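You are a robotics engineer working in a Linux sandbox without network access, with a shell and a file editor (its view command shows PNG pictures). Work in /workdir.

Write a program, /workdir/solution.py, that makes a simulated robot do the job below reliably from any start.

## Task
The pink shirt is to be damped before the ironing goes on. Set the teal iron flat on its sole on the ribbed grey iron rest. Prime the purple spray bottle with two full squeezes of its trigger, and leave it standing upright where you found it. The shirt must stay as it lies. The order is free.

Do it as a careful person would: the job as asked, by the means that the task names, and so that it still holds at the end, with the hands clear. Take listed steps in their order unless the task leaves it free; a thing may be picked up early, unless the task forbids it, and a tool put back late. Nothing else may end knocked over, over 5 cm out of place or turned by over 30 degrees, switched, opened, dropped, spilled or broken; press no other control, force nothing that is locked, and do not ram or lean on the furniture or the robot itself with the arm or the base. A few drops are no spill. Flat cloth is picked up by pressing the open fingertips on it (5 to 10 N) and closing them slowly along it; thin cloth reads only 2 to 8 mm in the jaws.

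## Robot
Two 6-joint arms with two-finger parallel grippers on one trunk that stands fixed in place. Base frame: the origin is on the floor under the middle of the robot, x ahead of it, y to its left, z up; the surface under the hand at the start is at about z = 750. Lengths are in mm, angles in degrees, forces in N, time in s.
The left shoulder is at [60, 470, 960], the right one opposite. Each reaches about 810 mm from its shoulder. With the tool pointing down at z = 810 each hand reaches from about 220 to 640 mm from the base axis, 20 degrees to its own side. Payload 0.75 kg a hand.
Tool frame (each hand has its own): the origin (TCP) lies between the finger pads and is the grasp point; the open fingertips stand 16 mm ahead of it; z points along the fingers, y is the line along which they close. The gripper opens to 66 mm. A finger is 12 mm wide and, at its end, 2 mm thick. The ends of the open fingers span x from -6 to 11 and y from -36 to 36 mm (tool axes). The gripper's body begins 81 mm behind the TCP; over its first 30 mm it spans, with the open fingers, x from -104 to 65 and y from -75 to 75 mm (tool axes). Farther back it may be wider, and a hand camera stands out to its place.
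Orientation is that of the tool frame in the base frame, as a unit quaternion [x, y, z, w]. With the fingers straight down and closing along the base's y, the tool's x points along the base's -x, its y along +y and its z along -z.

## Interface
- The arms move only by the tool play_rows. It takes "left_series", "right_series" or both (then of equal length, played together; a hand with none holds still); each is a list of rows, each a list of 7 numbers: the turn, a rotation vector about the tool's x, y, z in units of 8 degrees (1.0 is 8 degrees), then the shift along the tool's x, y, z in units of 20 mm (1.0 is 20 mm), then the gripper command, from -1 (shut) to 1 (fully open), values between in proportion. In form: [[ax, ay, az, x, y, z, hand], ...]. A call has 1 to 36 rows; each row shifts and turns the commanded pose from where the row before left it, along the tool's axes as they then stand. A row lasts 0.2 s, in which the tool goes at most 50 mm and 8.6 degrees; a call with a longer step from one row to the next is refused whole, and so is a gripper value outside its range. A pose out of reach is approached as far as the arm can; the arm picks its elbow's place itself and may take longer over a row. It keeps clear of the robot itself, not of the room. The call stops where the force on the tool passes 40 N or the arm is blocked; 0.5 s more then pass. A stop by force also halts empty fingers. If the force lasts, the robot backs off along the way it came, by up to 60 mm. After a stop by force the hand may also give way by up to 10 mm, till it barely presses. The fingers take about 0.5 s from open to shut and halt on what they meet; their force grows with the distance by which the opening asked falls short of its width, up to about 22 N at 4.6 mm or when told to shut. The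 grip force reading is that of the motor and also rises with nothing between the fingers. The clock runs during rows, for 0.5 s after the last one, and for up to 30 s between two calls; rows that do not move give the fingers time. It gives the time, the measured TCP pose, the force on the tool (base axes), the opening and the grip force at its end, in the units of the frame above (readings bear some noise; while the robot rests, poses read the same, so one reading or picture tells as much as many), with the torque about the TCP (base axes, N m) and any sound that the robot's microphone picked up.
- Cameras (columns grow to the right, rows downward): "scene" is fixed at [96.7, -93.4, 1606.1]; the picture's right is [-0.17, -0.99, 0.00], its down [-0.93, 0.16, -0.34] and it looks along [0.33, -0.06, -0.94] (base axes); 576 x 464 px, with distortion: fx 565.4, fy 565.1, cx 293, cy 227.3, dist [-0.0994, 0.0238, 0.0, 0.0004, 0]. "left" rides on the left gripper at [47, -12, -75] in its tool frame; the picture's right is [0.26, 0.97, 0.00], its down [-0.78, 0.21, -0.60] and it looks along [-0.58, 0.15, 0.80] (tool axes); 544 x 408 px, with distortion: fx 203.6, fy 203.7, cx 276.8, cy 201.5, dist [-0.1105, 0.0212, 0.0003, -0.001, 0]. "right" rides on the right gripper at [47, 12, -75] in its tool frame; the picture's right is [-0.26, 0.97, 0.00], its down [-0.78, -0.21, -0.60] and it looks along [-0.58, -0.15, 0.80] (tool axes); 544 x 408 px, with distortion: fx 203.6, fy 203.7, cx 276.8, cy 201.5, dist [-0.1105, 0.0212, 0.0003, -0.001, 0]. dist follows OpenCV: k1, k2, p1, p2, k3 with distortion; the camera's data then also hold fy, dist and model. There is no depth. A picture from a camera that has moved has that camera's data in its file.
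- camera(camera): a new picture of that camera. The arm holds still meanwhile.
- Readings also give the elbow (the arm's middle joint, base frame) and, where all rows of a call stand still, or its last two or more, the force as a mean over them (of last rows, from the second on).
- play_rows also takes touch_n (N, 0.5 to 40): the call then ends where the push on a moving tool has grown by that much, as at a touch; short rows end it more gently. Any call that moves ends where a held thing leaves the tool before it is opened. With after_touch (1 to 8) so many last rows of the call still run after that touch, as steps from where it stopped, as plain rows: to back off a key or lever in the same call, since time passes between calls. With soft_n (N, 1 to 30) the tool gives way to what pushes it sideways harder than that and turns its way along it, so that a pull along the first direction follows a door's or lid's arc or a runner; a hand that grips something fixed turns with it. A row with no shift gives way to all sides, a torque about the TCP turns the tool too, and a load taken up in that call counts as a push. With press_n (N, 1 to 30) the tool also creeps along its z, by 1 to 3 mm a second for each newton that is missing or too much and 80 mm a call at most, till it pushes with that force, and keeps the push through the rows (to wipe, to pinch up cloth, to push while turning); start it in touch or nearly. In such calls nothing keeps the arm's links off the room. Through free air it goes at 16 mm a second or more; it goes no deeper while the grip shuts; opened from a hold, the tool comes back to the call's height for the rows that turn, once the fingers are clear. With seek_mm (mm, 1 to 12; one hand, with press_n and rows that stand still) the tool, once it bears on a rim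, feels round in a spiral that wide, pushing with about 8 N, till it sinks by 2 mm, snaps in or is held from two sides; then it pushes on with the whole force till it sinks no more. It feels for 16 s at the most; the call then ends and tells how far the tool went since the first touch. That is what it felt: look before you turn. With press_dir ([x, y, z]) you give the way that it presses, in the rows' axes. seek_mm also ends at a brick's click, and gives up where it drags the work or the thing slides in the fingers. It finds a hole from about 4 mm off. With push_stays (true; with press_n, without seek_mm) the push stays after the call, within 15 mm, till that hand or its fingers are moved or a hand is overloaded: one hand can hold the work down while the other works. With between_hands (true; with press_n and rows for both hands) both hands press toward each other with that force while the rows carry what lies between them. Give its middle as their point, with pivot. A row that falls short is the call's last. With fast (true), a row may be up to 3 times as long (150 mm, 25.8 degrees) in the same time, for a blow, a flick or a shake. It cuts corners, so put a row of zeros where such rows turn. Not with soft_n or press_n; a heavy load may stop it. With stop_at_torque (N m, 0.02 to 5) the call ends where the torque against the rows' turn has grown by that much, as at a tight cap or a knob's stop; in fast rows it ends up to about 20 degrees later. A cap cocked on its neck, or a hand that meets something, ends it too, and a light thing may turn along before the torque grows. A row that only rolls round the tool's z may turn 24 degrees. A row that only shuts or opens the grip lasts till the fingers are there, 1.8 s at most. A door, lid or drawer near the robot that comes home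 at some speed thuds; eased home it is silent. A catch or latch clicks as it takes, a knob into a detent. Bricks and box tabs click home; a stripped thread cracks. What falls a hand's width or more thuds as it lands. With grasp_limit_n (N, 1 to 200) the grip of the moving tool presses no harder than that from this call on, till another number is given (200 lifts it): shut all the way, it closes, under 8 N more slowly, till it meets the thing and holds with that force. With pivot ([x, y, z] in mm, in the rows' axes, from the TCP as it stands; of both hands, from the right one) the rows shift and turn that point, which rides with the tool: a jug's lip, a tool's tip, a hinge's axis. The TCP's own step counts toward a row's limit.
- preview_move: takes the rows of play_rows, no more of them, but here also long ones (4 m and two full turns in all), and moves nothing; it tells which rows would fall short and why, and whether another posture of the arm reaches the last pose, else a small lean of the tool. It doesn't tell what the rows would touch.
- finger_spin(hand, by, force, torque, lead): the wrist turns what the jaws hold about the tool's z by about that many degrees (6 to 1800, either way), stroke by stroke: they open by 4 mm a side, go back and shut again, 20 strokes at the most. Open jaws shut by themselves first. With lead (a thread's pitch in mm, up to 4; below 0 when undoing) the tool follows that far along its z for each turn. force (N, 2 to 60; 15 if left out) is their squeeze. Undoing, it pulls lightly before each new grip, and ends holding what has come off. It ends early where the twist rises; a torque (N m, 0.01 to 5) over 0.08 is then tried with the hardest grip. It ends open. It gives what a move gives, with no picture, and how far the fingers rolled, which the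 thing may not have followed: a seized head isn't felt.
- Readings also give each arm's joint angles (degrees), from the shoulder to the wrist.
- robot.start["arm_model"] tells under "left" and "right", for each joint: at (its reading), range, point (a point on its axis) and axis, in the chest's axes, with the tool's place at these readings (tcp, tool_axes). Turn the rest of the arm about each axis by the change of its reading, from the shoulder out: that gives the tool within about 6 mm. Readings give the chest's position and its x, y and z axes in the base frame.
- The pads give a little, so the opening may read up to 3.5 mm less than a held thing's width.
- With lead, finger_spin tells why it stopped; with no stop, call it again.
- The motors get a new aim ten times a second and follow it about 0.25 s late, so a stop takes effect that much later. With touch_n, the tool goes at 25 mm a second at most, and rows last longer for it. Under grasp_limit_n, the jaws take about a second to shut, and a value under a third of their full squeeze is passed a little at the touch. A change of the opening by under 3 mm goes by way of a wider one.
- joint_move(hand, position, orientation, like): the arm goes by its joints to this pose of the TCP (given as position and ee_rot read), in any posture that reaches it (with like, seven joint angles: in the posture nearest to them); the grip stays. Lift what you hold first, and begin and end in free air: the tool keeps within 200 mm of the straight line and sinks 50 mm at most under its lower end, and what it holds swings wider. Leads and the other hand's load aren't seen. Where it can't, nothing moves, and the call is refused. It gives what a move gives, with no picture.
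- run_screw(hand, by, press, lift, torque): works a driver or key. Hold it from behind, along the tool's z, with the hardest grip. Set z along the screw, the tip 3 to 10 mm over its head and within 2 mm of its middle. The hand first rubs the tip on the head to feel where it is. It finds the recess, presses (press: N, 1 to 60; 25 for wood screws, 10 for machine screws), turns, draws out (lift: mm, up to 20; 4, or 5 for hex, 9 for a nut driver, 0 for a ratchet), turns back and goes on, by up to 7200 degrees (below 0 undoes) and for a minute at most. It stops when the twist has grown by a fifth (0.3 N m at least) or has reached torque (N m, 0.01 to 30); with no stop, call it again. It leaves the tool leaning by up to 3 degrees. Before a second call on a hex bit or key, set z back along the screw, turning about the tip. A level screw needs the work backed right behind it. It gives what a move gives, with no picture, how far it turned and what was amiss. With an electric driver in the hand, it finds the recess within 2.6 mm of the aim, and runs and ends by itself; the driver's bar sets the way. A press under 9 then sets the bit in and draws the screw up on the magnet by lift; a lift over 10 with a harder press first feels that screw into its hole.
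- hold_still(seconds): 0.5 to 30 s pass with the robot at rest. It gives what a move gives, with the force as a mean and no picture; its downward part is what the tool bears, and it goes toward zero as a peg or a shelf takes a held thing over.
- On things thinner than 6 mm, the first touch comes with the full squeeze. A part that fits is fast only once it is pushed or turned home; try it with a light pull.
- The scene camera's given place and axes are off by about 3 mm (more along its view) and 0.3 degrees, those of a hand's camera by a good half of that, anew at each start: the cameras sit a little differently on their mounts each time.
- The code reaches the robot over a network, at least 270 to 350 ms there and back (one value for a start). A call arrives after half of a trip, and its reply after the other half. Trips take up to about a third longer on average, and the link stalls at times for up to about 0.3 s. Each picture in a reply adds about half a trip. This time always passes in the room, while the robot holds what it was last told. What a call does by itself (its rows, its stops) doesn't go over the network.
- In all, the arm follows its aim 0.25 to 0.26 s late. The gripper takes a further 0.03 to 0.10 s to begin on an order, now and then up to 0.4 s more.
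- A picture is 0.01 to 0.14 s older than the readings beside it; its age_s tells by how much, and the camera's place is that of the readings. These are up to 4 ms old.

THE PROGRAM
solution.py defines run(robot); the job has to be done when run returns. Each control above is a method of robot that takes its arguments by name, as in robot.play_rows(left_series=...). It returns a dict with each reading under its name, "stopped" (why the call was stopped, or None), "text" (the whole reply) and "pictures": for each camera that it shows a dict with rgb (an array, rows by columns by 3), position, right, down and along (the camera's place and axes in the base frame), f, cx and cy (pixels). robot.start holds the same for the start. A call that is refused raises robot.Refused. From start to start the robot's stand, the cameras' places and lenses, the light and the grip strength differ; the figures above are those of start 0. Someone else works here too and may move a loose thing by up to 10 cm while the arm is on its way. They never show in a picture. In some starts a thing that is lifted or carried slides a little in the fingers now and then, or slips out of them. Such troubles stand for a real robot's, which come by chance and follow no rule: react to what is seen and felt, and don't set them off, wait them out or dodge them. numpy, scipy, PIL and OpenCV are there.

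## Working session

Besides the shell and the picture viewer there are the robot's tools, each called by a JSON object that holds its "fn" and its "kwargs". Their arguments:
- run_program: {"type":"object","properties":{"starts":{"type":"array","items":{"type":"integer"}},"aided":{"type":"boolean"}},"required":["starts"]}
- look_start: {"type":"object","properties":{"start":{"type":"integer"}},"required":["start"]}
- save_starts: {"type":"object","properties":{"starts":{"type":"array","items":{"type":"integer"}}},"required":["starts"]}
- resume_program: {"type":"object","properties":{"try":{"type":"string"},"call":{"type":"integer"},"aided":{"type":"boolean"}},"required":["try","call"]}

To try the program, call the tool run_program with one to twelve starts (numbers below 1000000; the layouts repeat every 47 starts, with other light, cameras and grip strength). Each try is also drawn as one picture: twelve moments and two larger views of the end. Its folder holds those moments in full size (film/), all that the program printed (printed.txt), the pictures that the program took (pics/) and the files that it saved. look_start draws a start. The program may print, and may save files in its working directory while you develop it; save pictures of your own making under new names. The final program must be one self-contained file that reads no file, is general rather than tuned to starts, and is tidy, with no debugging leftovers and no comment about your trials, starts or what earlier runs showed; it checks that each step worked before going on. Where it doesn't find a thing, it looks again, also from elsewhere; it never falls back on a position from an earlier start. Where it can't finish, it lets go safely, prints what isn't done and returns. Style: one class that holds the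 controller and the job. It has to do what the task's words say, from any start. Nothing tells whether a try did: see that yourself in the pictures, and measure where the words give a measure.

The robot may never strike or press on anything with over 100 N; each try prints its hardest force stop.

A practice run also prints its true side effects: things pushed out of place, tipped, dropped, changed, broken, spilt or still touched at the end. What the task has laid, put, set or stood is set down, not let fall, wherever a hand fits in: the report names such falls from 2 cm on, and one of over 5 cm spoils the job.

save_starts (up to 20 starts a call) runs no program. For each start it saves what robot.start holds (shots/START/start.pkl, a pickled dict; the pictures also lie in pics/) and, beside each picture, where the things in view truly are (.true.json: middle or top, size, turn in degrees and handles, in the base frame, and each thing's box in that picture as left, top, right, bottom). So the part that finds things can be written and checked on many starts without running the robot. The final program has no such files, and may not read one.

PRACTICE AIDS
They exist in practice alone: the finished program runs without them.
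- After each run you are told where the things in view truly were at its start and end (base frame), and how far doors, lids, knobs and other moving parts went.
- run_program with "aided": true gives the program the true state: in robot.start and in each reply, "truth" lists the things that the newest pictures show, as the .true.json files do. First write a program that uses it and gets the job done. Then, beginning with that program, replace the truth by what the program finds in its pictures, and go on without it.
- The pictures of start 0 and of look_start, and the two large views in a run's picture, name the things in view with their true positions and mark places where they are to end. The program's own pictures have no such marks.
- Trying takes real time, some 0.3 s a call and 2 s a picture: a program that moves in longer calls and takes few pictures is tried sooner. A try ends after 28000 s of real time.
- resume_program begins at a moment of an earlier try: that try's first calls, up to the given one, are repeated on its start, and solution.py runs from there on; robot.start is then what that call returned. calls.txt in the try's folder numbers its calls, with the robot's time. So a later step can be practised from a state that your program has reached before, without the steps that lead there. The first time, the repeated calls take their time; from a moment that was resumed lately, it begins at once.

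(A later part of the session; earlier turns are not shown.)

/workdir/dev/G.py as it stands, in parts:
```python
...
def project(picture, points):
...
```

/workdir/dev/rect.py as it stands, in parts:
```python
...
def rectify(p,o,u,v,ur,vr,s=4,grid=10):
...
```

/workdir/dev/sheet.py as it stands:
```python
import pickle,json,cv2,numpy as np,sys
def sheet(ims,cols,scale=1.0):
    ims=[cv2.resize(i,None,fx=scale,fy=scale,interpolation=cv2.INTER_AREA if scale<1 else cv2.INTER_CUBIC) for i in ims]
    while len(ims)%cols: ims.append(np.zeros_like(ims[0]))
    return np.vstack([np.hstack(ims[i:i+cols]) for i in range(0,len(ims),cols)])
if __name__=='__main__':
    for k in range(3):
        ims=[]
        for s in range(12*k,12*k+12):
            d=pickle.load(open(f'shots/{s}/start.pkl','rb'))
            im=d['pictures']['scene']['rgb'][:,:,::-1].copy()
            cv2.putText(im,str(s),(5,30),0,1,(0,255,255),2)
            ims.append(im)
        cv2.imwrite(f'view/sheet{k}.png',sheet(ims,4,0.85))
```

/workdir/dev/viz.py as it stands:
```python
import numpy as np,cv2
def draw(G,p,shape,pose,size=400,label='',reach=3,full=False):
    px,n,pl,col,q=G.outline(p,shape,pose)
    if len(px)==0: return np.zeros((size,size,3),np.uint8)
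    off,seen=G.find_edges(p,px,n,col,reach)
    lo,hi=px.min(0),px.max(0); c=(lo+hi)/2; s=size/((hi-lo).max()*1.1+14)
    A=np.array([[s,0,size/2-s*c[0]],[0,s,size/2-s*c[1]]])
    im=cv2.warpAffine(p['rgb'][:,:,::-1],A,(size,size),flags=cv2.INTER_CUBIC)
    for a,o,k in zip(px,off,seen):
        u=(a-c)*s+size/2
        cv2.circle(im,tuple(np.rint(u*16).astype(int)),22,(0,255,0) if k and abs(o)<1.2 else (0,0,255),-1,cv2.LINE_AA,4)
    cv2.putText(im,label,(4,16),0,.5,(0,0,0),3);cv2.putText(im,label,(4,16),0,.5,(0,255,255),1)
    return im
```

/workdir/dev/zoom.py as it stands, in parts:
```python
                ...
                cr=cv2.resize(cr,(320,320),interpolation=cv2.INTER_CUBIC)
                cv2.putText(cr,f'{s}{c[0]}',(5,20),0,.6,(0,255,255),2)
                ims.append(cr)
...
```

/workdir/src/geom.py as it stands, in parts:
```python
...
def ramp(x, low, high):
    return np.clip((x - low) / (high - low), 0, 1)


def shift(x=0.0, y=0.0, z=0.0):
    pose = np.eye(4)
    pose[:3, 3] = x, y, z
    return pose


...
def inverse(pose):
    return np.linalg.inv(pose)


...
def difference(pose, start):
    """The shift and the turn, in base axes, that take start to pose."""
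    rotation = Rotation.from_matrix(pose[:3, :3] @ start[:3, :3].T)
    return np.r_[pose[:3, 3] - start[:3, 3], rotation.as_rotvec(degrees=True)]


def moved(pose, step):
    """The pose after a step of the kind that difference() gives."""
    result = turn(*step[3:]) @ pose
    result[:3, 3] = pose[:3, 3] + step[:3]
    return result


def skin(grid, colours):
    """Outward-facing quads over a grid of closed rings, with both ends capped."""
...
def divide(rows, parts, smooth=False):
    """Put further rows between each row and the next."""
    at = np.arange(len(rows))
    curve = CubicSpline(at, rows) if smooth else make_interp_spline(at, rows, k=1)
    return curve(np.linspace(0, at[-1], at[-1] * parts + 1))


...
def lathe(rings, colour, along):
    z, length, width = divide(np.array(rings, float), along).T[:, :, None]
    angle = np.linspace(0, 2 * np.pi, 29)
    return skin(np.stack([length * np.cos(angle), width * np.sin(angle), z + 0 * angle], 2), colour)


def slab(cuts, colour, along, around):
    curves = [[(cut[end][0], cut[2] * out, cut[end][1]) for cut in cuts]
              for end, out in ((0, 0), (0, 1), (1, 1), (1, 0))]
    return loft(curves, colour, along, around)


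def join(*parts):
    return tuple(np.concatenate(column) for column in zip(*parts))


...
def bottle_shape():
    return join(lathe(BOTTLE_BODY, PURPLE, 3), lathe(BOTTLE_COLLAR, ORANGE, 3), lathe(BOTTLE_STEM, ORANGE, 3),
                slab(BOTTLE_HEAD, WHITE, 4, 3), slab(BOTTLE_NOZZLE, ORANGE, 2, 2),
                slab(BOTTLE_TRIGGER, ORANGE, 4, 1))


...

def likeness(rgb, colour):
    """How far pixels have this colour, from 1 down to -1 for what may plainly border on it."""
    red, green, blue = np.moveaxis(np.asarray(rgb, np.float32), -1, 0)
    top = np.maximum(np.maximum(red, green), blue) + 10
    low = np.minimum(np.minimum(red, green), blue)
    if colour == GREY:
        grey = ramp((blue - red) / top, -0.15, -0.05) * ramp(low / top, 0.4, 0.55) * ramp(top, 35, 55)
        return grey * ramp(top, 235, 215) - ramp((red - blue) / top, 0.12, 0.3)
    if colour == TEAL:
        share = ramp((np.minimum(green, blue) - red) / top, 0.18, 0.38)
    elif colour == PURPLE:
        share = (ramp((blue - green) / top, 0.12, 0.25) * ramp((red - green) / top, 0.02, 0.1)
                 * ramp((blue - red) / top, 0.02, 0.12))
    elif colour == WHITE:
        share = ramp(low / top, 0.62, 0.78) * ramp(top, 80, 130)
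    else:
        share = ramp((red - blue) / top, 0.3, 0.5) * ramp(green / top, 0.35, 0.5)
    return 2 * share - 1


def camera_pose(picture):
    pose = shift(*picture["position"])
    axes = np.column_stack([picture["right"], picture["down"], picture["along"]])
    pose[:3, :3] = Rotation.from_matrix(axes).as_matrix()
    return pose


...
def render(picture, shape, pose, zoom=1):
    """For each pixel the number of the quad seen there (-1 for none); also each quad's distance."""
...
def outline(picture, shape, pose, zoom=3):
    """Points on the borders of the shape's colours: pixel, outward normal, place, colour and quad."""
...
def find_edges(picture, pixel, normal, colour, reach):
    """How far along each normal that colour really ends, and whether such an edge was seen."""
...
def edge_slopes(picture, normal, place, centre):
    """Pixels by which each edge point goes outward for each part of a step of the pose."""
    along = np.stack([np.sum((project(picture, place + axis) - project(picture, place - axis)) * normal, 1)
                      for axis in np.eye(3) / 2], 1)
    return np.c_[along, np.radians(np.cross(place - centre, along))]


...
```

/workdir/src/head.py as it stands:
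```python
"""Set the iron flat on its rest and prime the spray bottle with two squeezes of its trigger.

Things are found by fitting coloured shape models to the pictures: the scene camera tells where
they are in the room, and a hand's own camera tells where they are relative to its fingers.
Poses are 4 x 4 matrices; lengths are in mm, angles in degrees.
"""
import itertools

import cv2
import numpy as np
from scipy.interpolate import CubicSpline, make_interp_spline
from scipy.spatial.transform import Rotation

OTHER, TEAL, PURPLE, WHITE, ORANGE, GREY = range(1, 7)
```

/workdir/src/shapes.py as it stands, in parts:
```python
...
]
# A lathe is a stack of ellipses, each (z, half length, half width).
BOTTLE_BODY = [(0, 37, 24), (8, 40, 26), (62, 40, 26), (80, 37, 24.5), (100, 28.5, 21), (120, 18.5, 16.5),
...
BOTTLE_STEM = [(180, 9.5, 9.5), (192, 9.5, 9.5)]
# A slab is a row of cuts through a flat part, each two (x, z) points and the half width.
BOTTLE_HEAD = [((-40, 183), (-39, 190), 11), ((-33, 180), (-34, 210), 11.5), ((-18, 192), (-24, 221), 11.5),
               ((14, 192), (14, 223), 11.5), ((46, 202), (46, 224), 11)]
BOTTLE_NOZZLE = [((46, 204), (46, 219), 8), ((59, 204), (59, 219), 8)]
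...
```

```bash
cd /workdir; cat > dev/t4.py <<'E'
import sys,time; sys.path.insert(0,'dev')
from rect import *
import G
L=pickle.load(open('runs/006_start9/log.pkl','rb'))
def toolpic(e):
    tag,c,r,st=e; p=r['pictures'][c]; R=Rot.from_quat(st[c+'_ee_rot']).as_matrix(); t=np.array(st[c+'_position'])
    return dict(p,position=R.T@(p['position']-t),right=R.T@p['right'],down=R.T@p['down'],along=R.T@p['along']),st[c+'_width']
if __name__=='__main__':
    ims=[]
    for i in (0,4,8,1,5,9):
        p,w=toolpic(L[i]); print(p['position'],w)
        im=(255*(p['rgb'][:,:,::-1]/255)**.6).astype(np.uint8); im=cv2.resize(im,None,fx=1.15,fy=1.15)
        for s in (-1,1):
            for x,z in ((6,16),(-6,16),(11,16),(0,0),(6,0)):
                u=(project(p,[x,s*w/2,z])[0]+.5)*1.15-.5; cv2.circle(im,tuple(np.rint(u).astype(int)),2,(0,0,255) if z else (0,255,0),-1)
        ims.append(im)
    ims+= [cv2.resize(L[12][2]['pictures']['right']['rgb'][:,:,::-1],ims[0].shape[1::-1]),cv2.resize(L[13][2]['pictures']['scene']['rgb'][:,:,::-1],ims[0].shape[1::-1])]
    cv2.imwrite('view/r.png',sheet(ims,3))
E
python3 dev/t4.py
```

```text
[ 48.3 -12.6 -77.1] 65.9
[ 47.9 -12.1 -77. ] 32.8
[ 47.8 -12.1 -77.4] 0.0
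[ 46.5  13.  -75.8] 65.7
[ 46.4  12.9 -75.9] 32.9
[ 46.2  12.6 -76. ] 0.0
```

View /workdir/view/r.png

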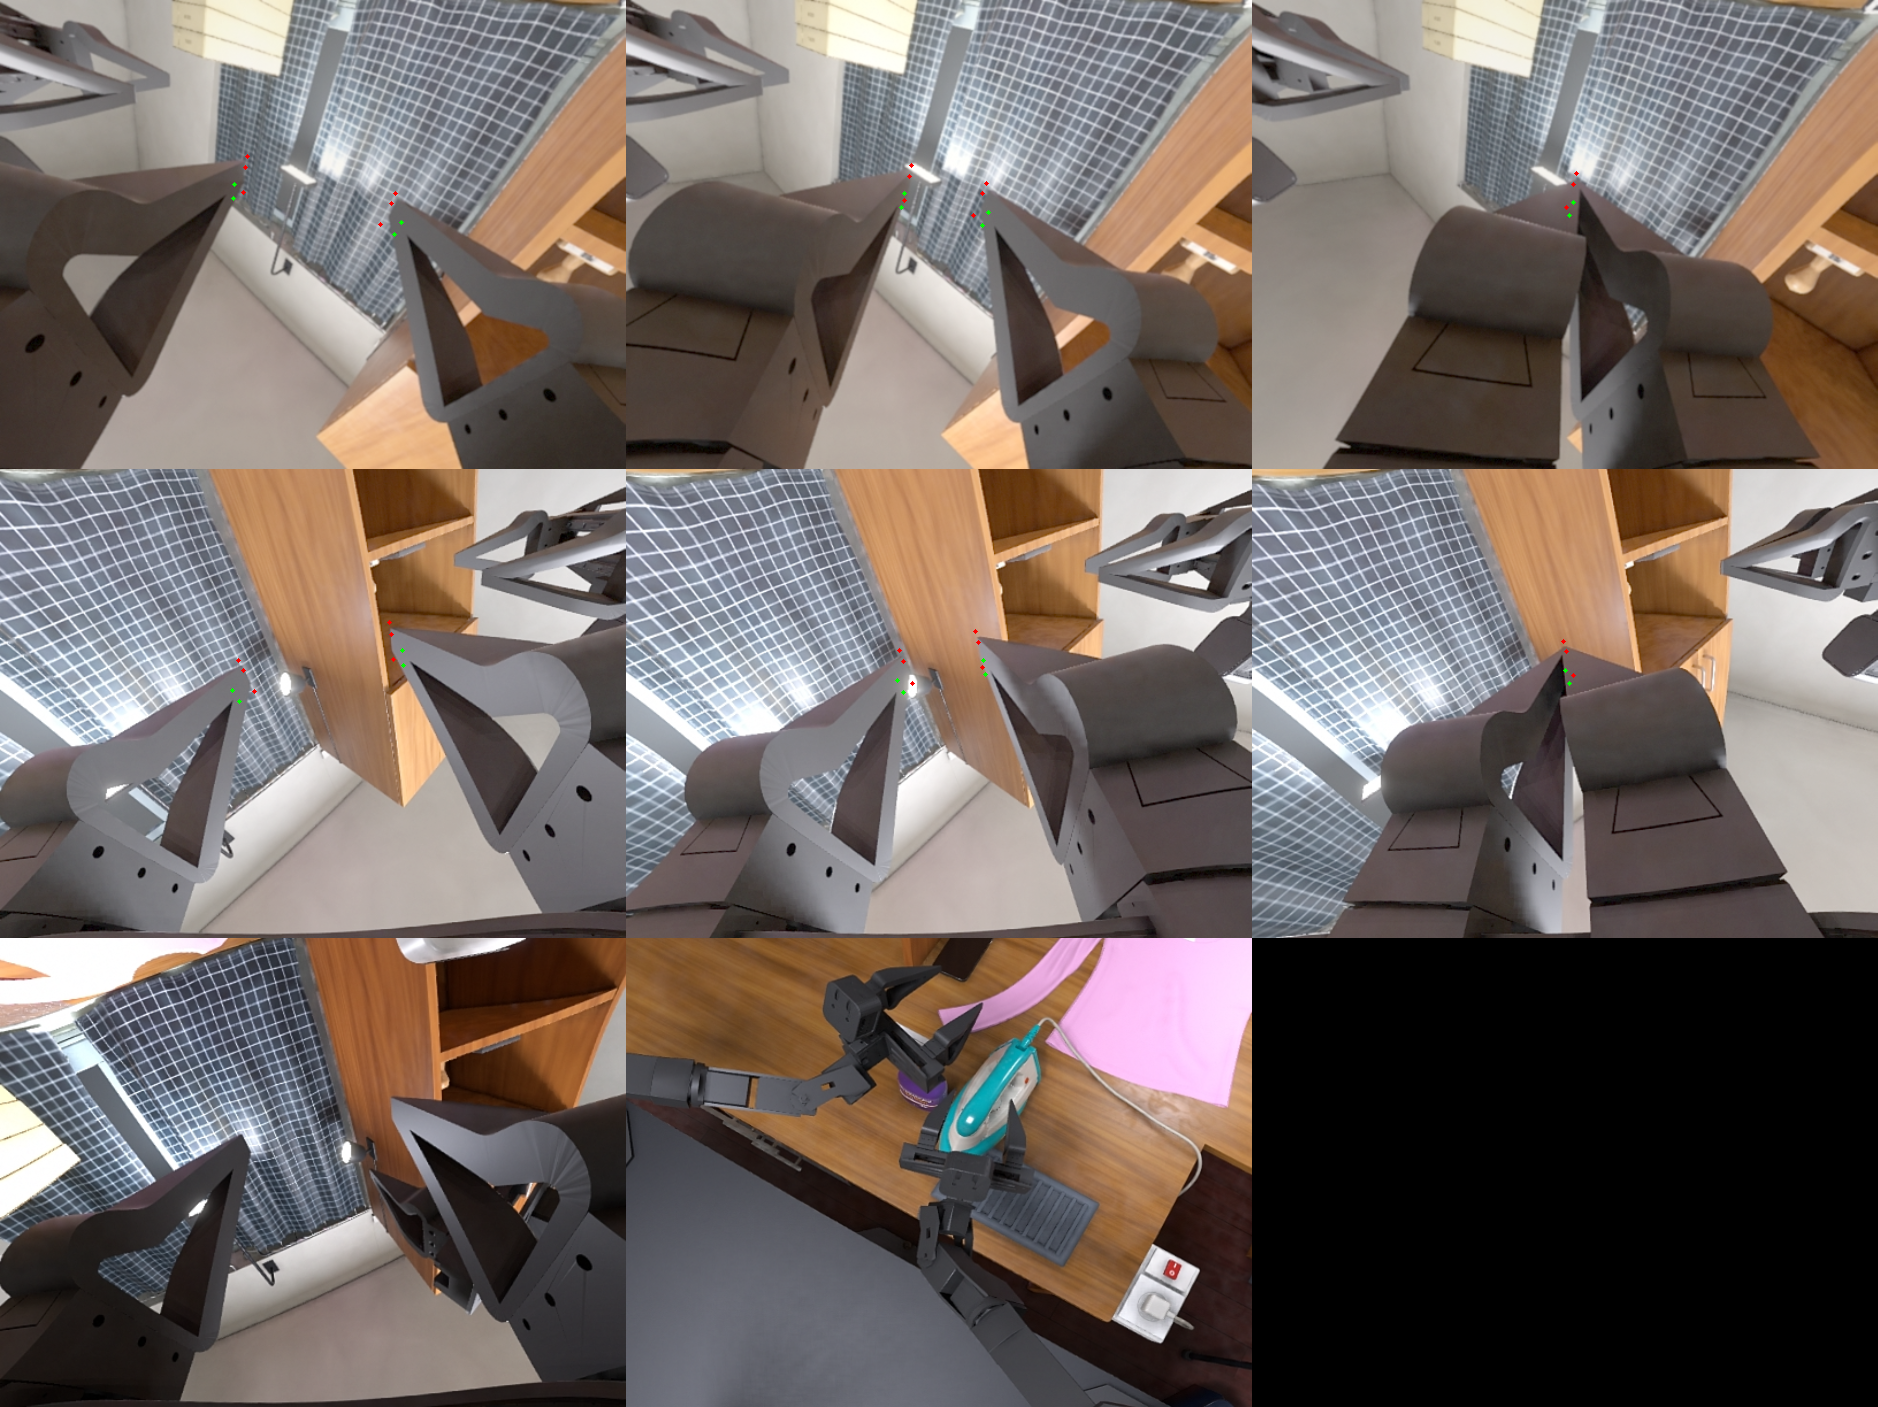

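```bash
cd /workdir; cat > dev/t5.py <<'E'
import sys,time; sys.path.insert(0,'dev')
from t4 import *
ims=[]
for i,s in ((0,1),(0,-1),(1,-1),(1,1)):
    p,w=toolpic(L[i]); p['rgb']=(255*(p['rgb']/255)**.6).astype(np.uint8)
    ims.append(rectify(p,[0,s*w/2,0],[0,0,1],[1,0,0],(-70,30),(-35,40),6,5))
cv2.imwrite('view/r.png',sheet(ims,2))
E
python3 dev/t5.py
```

```text
(no output)
```

View /workdir/view/r.png

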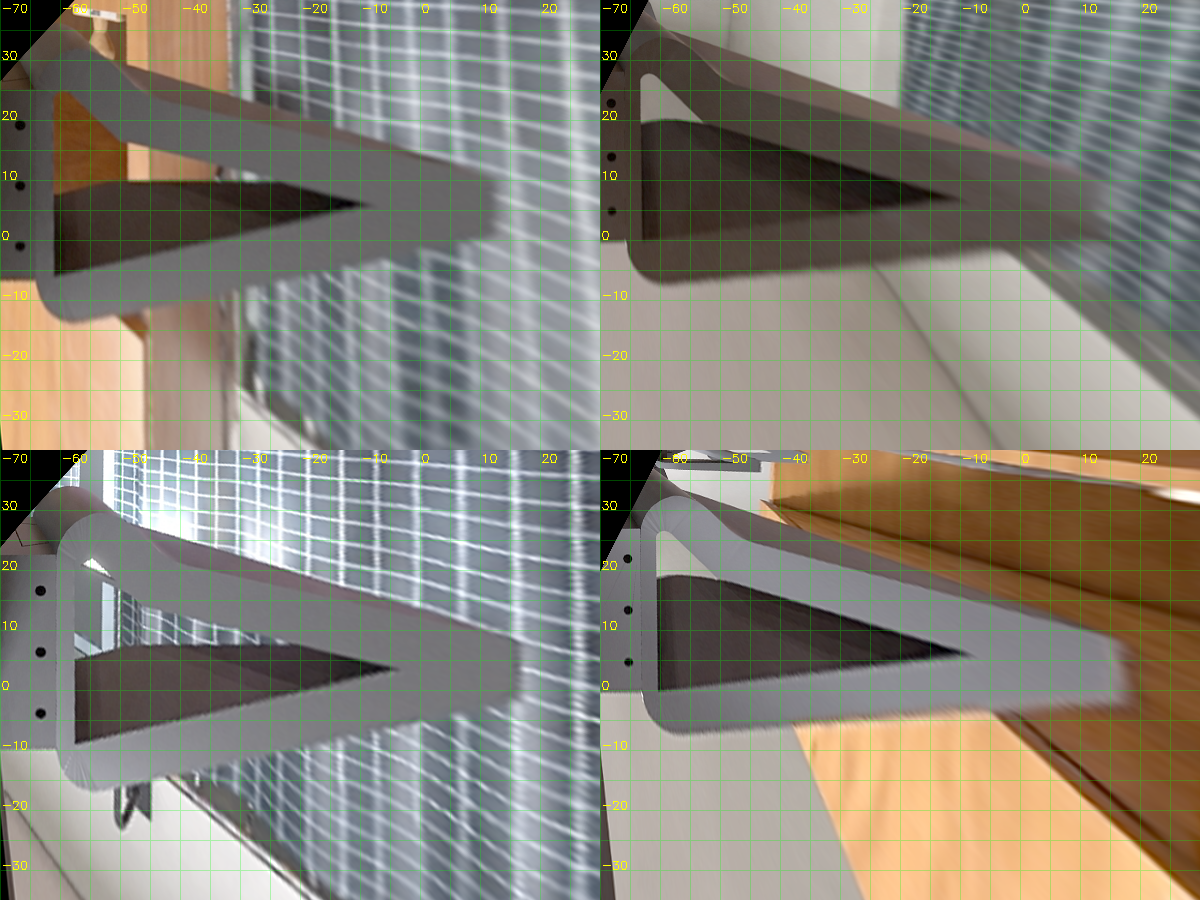

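```bash
cd /workdir; python3 - <<'E'
import re
s=open('src/head.py').read()
s=s.replace("OTHER, TEAL, PURPLE, WHITE, ORANGE, GREY = range(1, 7)","OTHER, TEAL, PURPLE, WHITE, ORANGE, GREY, BLACK = range(1, 8)")
open('src/head.py','w').write(s)
s=open('src/shapes.py').read()
a=s.index('# A lathe'); b=s.index('# A slab')
s=s[:a]+'''# A lathe is a stack of rounded rings, each (z, half length, half width, squareness).
BOTTLE_BODY = [(0, 38, 24, 2.6), (8, 40, 26, 2.6), (62, 40, 26, 2.6), (80, 37, 24.5, 2.6), (100, 28.5, 21, 2.5),
               (120, 18.5, 16.5, 2.3), (134, 13.5, 13, 2), (160, 13, 13, 2)]
BOTTLE_COLLAR = [(160, 16, 16, 2), (180, 16, 16, 2)]
BOTTLE_STEM = [(180, 9.5, 9.5, 2), (192, 9, 9, 2)]
'''+s[b:]
s=s.replace("""BOTTLE_HEAD = [((-40, 183), (-39, 190), 11), ((-33, 180), (-34, 210), 11.5), ((-18, 192), (-24, 221), 11.5),
               ((14, 192), (14, 223), 11.5), ((46, 202), (46, 224), 11)]""","""BOTTLE_HEAD = [((-39, 183), (-38, 190), 11), ((-33, 180), (-34, 208), 11.5), ((-26, 186), (-29, 217), 11.5),
               ((-18, 192), (-21, 221), 11.5), ((14, 192), (14, 223), 11.5), ((46, 202), (46, 224), 11)]""")
s+='''# One finger of the shut gripper in tool axes, as cuts of four corners from the tip backward.
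FINGER = [
    [(-2.5, 0, 15), (8.5, 0, 15), (8.5, 2, 15), (-2.5, 2, 15)],
    [(-16, 4.3, -42), (20, 4.3, -42), (19, 22, -42), (-10, 22, -42)],
    [(-19, 5.4, -56), (29, 5.4, -56), (29, 32, -56), (-12, 32, -56)],
    [(-12, 6, -66), (24, 6, -66), (24, 36, -66), (-12, 36, -66)],
    [(-12, 6, -80), (22, 6, -80), (22, 36, -80), (-12, 36, -80)],
]
'''
open('src/shapes.py','w').write(s)
s=open('src/geom.py').read()
s=s.replace('''    z, length, width = divide(np.array(rings, float), along).T[:, :, None]
    angle = np.linspace(0, 2 * np.pi, 29)
    return skin(np.stack([length * np.cos(angle), width * np.sin(angle), z + 0 * angle], 2), colour)
''','''    z, length, width, power = divide(np.array(rings, float), along).T[:, :, None]
    angle = np.linspace(0, 2 * np.pi, 29)
    radius = (np.abs(np.cos(angle)) ** power + np.abs(np.sin(angle)) ** power) ** (-1 / power)
    return skin(np.stack([length * radius * np.cos(angle), width * radius * np.sin(angle), z + 0 * angle], 2), colour)
''')
s=s.replace("slab(BOTTLE_HEAD, WHITE, 4, 3), slab(BOTTLE_NOZZLE, ORANGE, 2, 2),","slab(BOTTLE_HEAD, [OTHER, WHITE, WHITE], 4, 3), slab(BOTTLE_NOZZLE, ORANGE, 2, 2),")
s=s.replace('''def likeness(''','''def finger_shape(opening):
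    rings = np.array(FINGER, float)[:, [0, 1, 2, 3, 0]] + [0, opening / 2, 0]
    grid = divide(divide(rings.swapaxes(0, 1), 3).swapaxes(0, 1), 6)
    colours = np.where(np.arange(len(grid) + 5) < 8, BLACK, OTHER)[:, None]
    return join(skin(grid, colours), skin(grid * [1, -1, 1], colours))


def likeness(''')
s=s.replace('''    elif colour == WHITE:''','''    elif colour == BLACK:
        share = ramp(top - low, 50, 32) * ramp(top, 170, 120)
    elif colour == WHITE:''')
open('src/geom.py','w').write(s)
E
cat src/head.py src/shapes.py src/geom.py > dev/G.py
cat > dev/cal.py <<'E'
import sys,time,pickle; sys.path.insert(0,'dev')
import numpy as np, cv2, G
from scipy.spatial.transform import Rotation as Rot
from viz import draw
from sheet import sheet
np.set_printoptions(precision=1, suppress=True, linewidth=170)
def withpose(p,T): return dict(p,position=T[:3,3].copy(),right=T[:3,0].copy(),down=T[:3,1].copy(),along=T[:3,2].copy())
def tool(st,c):
    T=G.shift(*st[c+'_position']); T[:3,:3]=Rot.from_quat(st[c+'_ee_rot']).as_matrix(); return T
def intool(p,st,c): return withpose(p,G.inverse(tool(st,c))@G.camera_pose(p))
def fmask(p,st,c,w=None):
    m=(G.render(intool(p,st,c),G.finger_shape(st[c+'_width'] if w is None else w),np.eye(4))[0]>=0).astype(np.uint8)
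    return dict(p,fingers=cv2.dilate(m,np.ones((13,13))))
class Shape:
    def __init__(s,fn,spec):
        "spec: name -> sigma array (0 = fixed)"
        s.fn=fn; s.names=list(spec); s.orig={n:getattr(G,n) for n in spec}
        s.x=np.concatenate([s.flat(s.orig[n]) for n in s.names]); s.x0=s.x.copy()
        s.sig=np.concatenate([np.resize(np.ravel(spec[n]),len(s.flat(s.orig[n]))) for n in s.names]).astype(float)
        s.sig[s.x0==0]=0; s.free=np.flatnonzero(s.sig>0)
    def flat(s,t): return np.concatenate([s.flat(u) for u in t]) if isinstance(t,(list,tuple)) else np.array([t],float)
    def set(s,x):
        it=iter(x)
        def mk(t): return type(t)(mk(u) for u in t) if isinstance(t,(list,tuple)) else float(next(it))
        for n in s.names: setattr(G,n,mk(s.orig[n]))
    def update(s):
        J=[]; s.set(s.x); c=s.fn()[0].mean(1)
        for k in s.free:
            x=s.x.copy(); x[k]+=.01; s.set(x); J.append((s.fn()[0].mean(1)-c)/.01)
        s.set(s.x); s.mesh=s.fn(); s.J=np.array(J).transpose(1,2,0) if J else np.zeros((len(c),3,0))
    def dump(s):
        s.set(np.round(s.x,1)); out=''.join(f'{n} = {getattr(G,n)!r}\n'.replace('.0,',',').replace('.0)',')') for n in s.names); s.set(s.x); return out
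E
cat > dev/cal_f.py <<'E'
from cal import *
views=[]
for s in range(36):
    d=pickle.load(open(f'shots/{s}/start.pkl','rb'))
    for c in ('left','right'): views.append((f'{s}{c[0]}',intool(d['pictures'][c],d,c),d[c+'_width']))
sg=np.ones((5,4,3))*[3,3,0]; sg[0]=[2,1,1]; sg[2:]=0
S=Shape(lambda:G.finger_shape(66),{'FINGER':sg}); nf=len(S.free)
poses=[np.eye(4) for v in views]; sp=np.array([1.5,1.5,2,.1,.1,.1])
for it in range(14):
    S.update(); H=np.diag(1/S.sig[S.free]**2); g=-(S.x-S.x0)[S.free]/S.sig[S.free]**2; keep=[];Q=[]
    reach=max(3,8*.8**it); sc=max(.6,reach/5)
    for (t,p,w),T in zip(views,poses):
        px,n,pl,col,q=G.outline(p,S.mesh,T); off,seen=G.find_edges(p,px,n,col,reach); A=G.edge_slopes(p,n,pl,T[:3,3])
        B=np.einsum('ni,nik->nk',A[:,:3]@T[:3,:3],S.J[q]); W=seen/(1+(off/sc)**2)**2/(2*sc)**2
        Hi=np.linalg.inv(A.T*W@A+np.diag(1/sp**2)); ga=A.T*W@off-G.difference(T,np.eye(4))/sp**2; X=A.T*W@B
        H+=B.T*W@B-X.T@Hi@X; g+=B.T*W@off-X.T@Hi@ga; keep.append((Hi,ga,X)); Q.append(np.mean(seen&(abs(off)<1.2)))
    dx=np.linalg.solve(H+np.eye(nf)*.5,g); S.x[S.free]+=dx
    poses=[G.moved(T,Hi@(ga-X@dx)) for T,(Hi,ga,X) in zip(poses,keep)]
print(np.mean(Q),np.min(Q)); print(S.dump()); D=np.array([G.difference(T,np.eye(4)) for T in poses])
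for k in (0,1): print(D[k::2].mean(0),D[k::2].std(0),abs(D[k::2]).max(0))
print(np.array([p['position'] for t,p,w in views[::2]]).std(0), (np.array([p['position'] for t,p,w in views[::2]])-D[::2,:3]).std(0))
ims=[]
for (t,p,w),T in list(zip(views,poses))[:4]:
    ims.append(draw(G,p,S.mesh,T,600,t))
for (t,p,w),T in list(zip(views,poses))[:2]:
    m=G.render(p,S.mesh,T)[0]>=0; im=p['rgb'][:,:,::-1].copy(); im[m,1]+=60; ims.append(cv2.resize(im,(600,600)))
cv2.imwrite('view/r.png',sheet(ims,3))
E
time python3 dev/cal_f.py
```

```text
0.5526319474360464 0.1752136752136752
FINGER = [[(-1.4, 0, 15.8), (8.6, 0, 15.6), (8.4, 2.3, 15.4), (-2.5, 2, 15)], [(-21.6, 5.4, -42), (19.1, 5.1, -42), (20.5, 25, -42), (-10, 22, -42)], [(-19, 5.4, -56), (29, 5.4, -56), (29, 32, -56), (-12, 32, -56)], [(-12, 6, -66), (24, 6, -66), (24, 36, -66), (-12, 36, -66)], [(-12, 6, -80), (22, 6, -80), (22, 36, -80), (-12, 36, -80)]]

[-0.4 -0.2  0.9 -0.  -0.   0. ] [1.5 1.6 1.4 0.  0.  0.1] [3.7 3.  3.3 0.1 0.  0.1]
[ 0.3 -0.  -0.6  0.   0.  -0. ] [1.4 1.  1.4 0.  0.  0. ] [3.3 2.6 4.  0.1 0.  0.1]
[1.1 1.1 0.2] [1.2 1.3 1.4]
real	0m8.486s
user	0m6.897s
sys	0m1.936s
```

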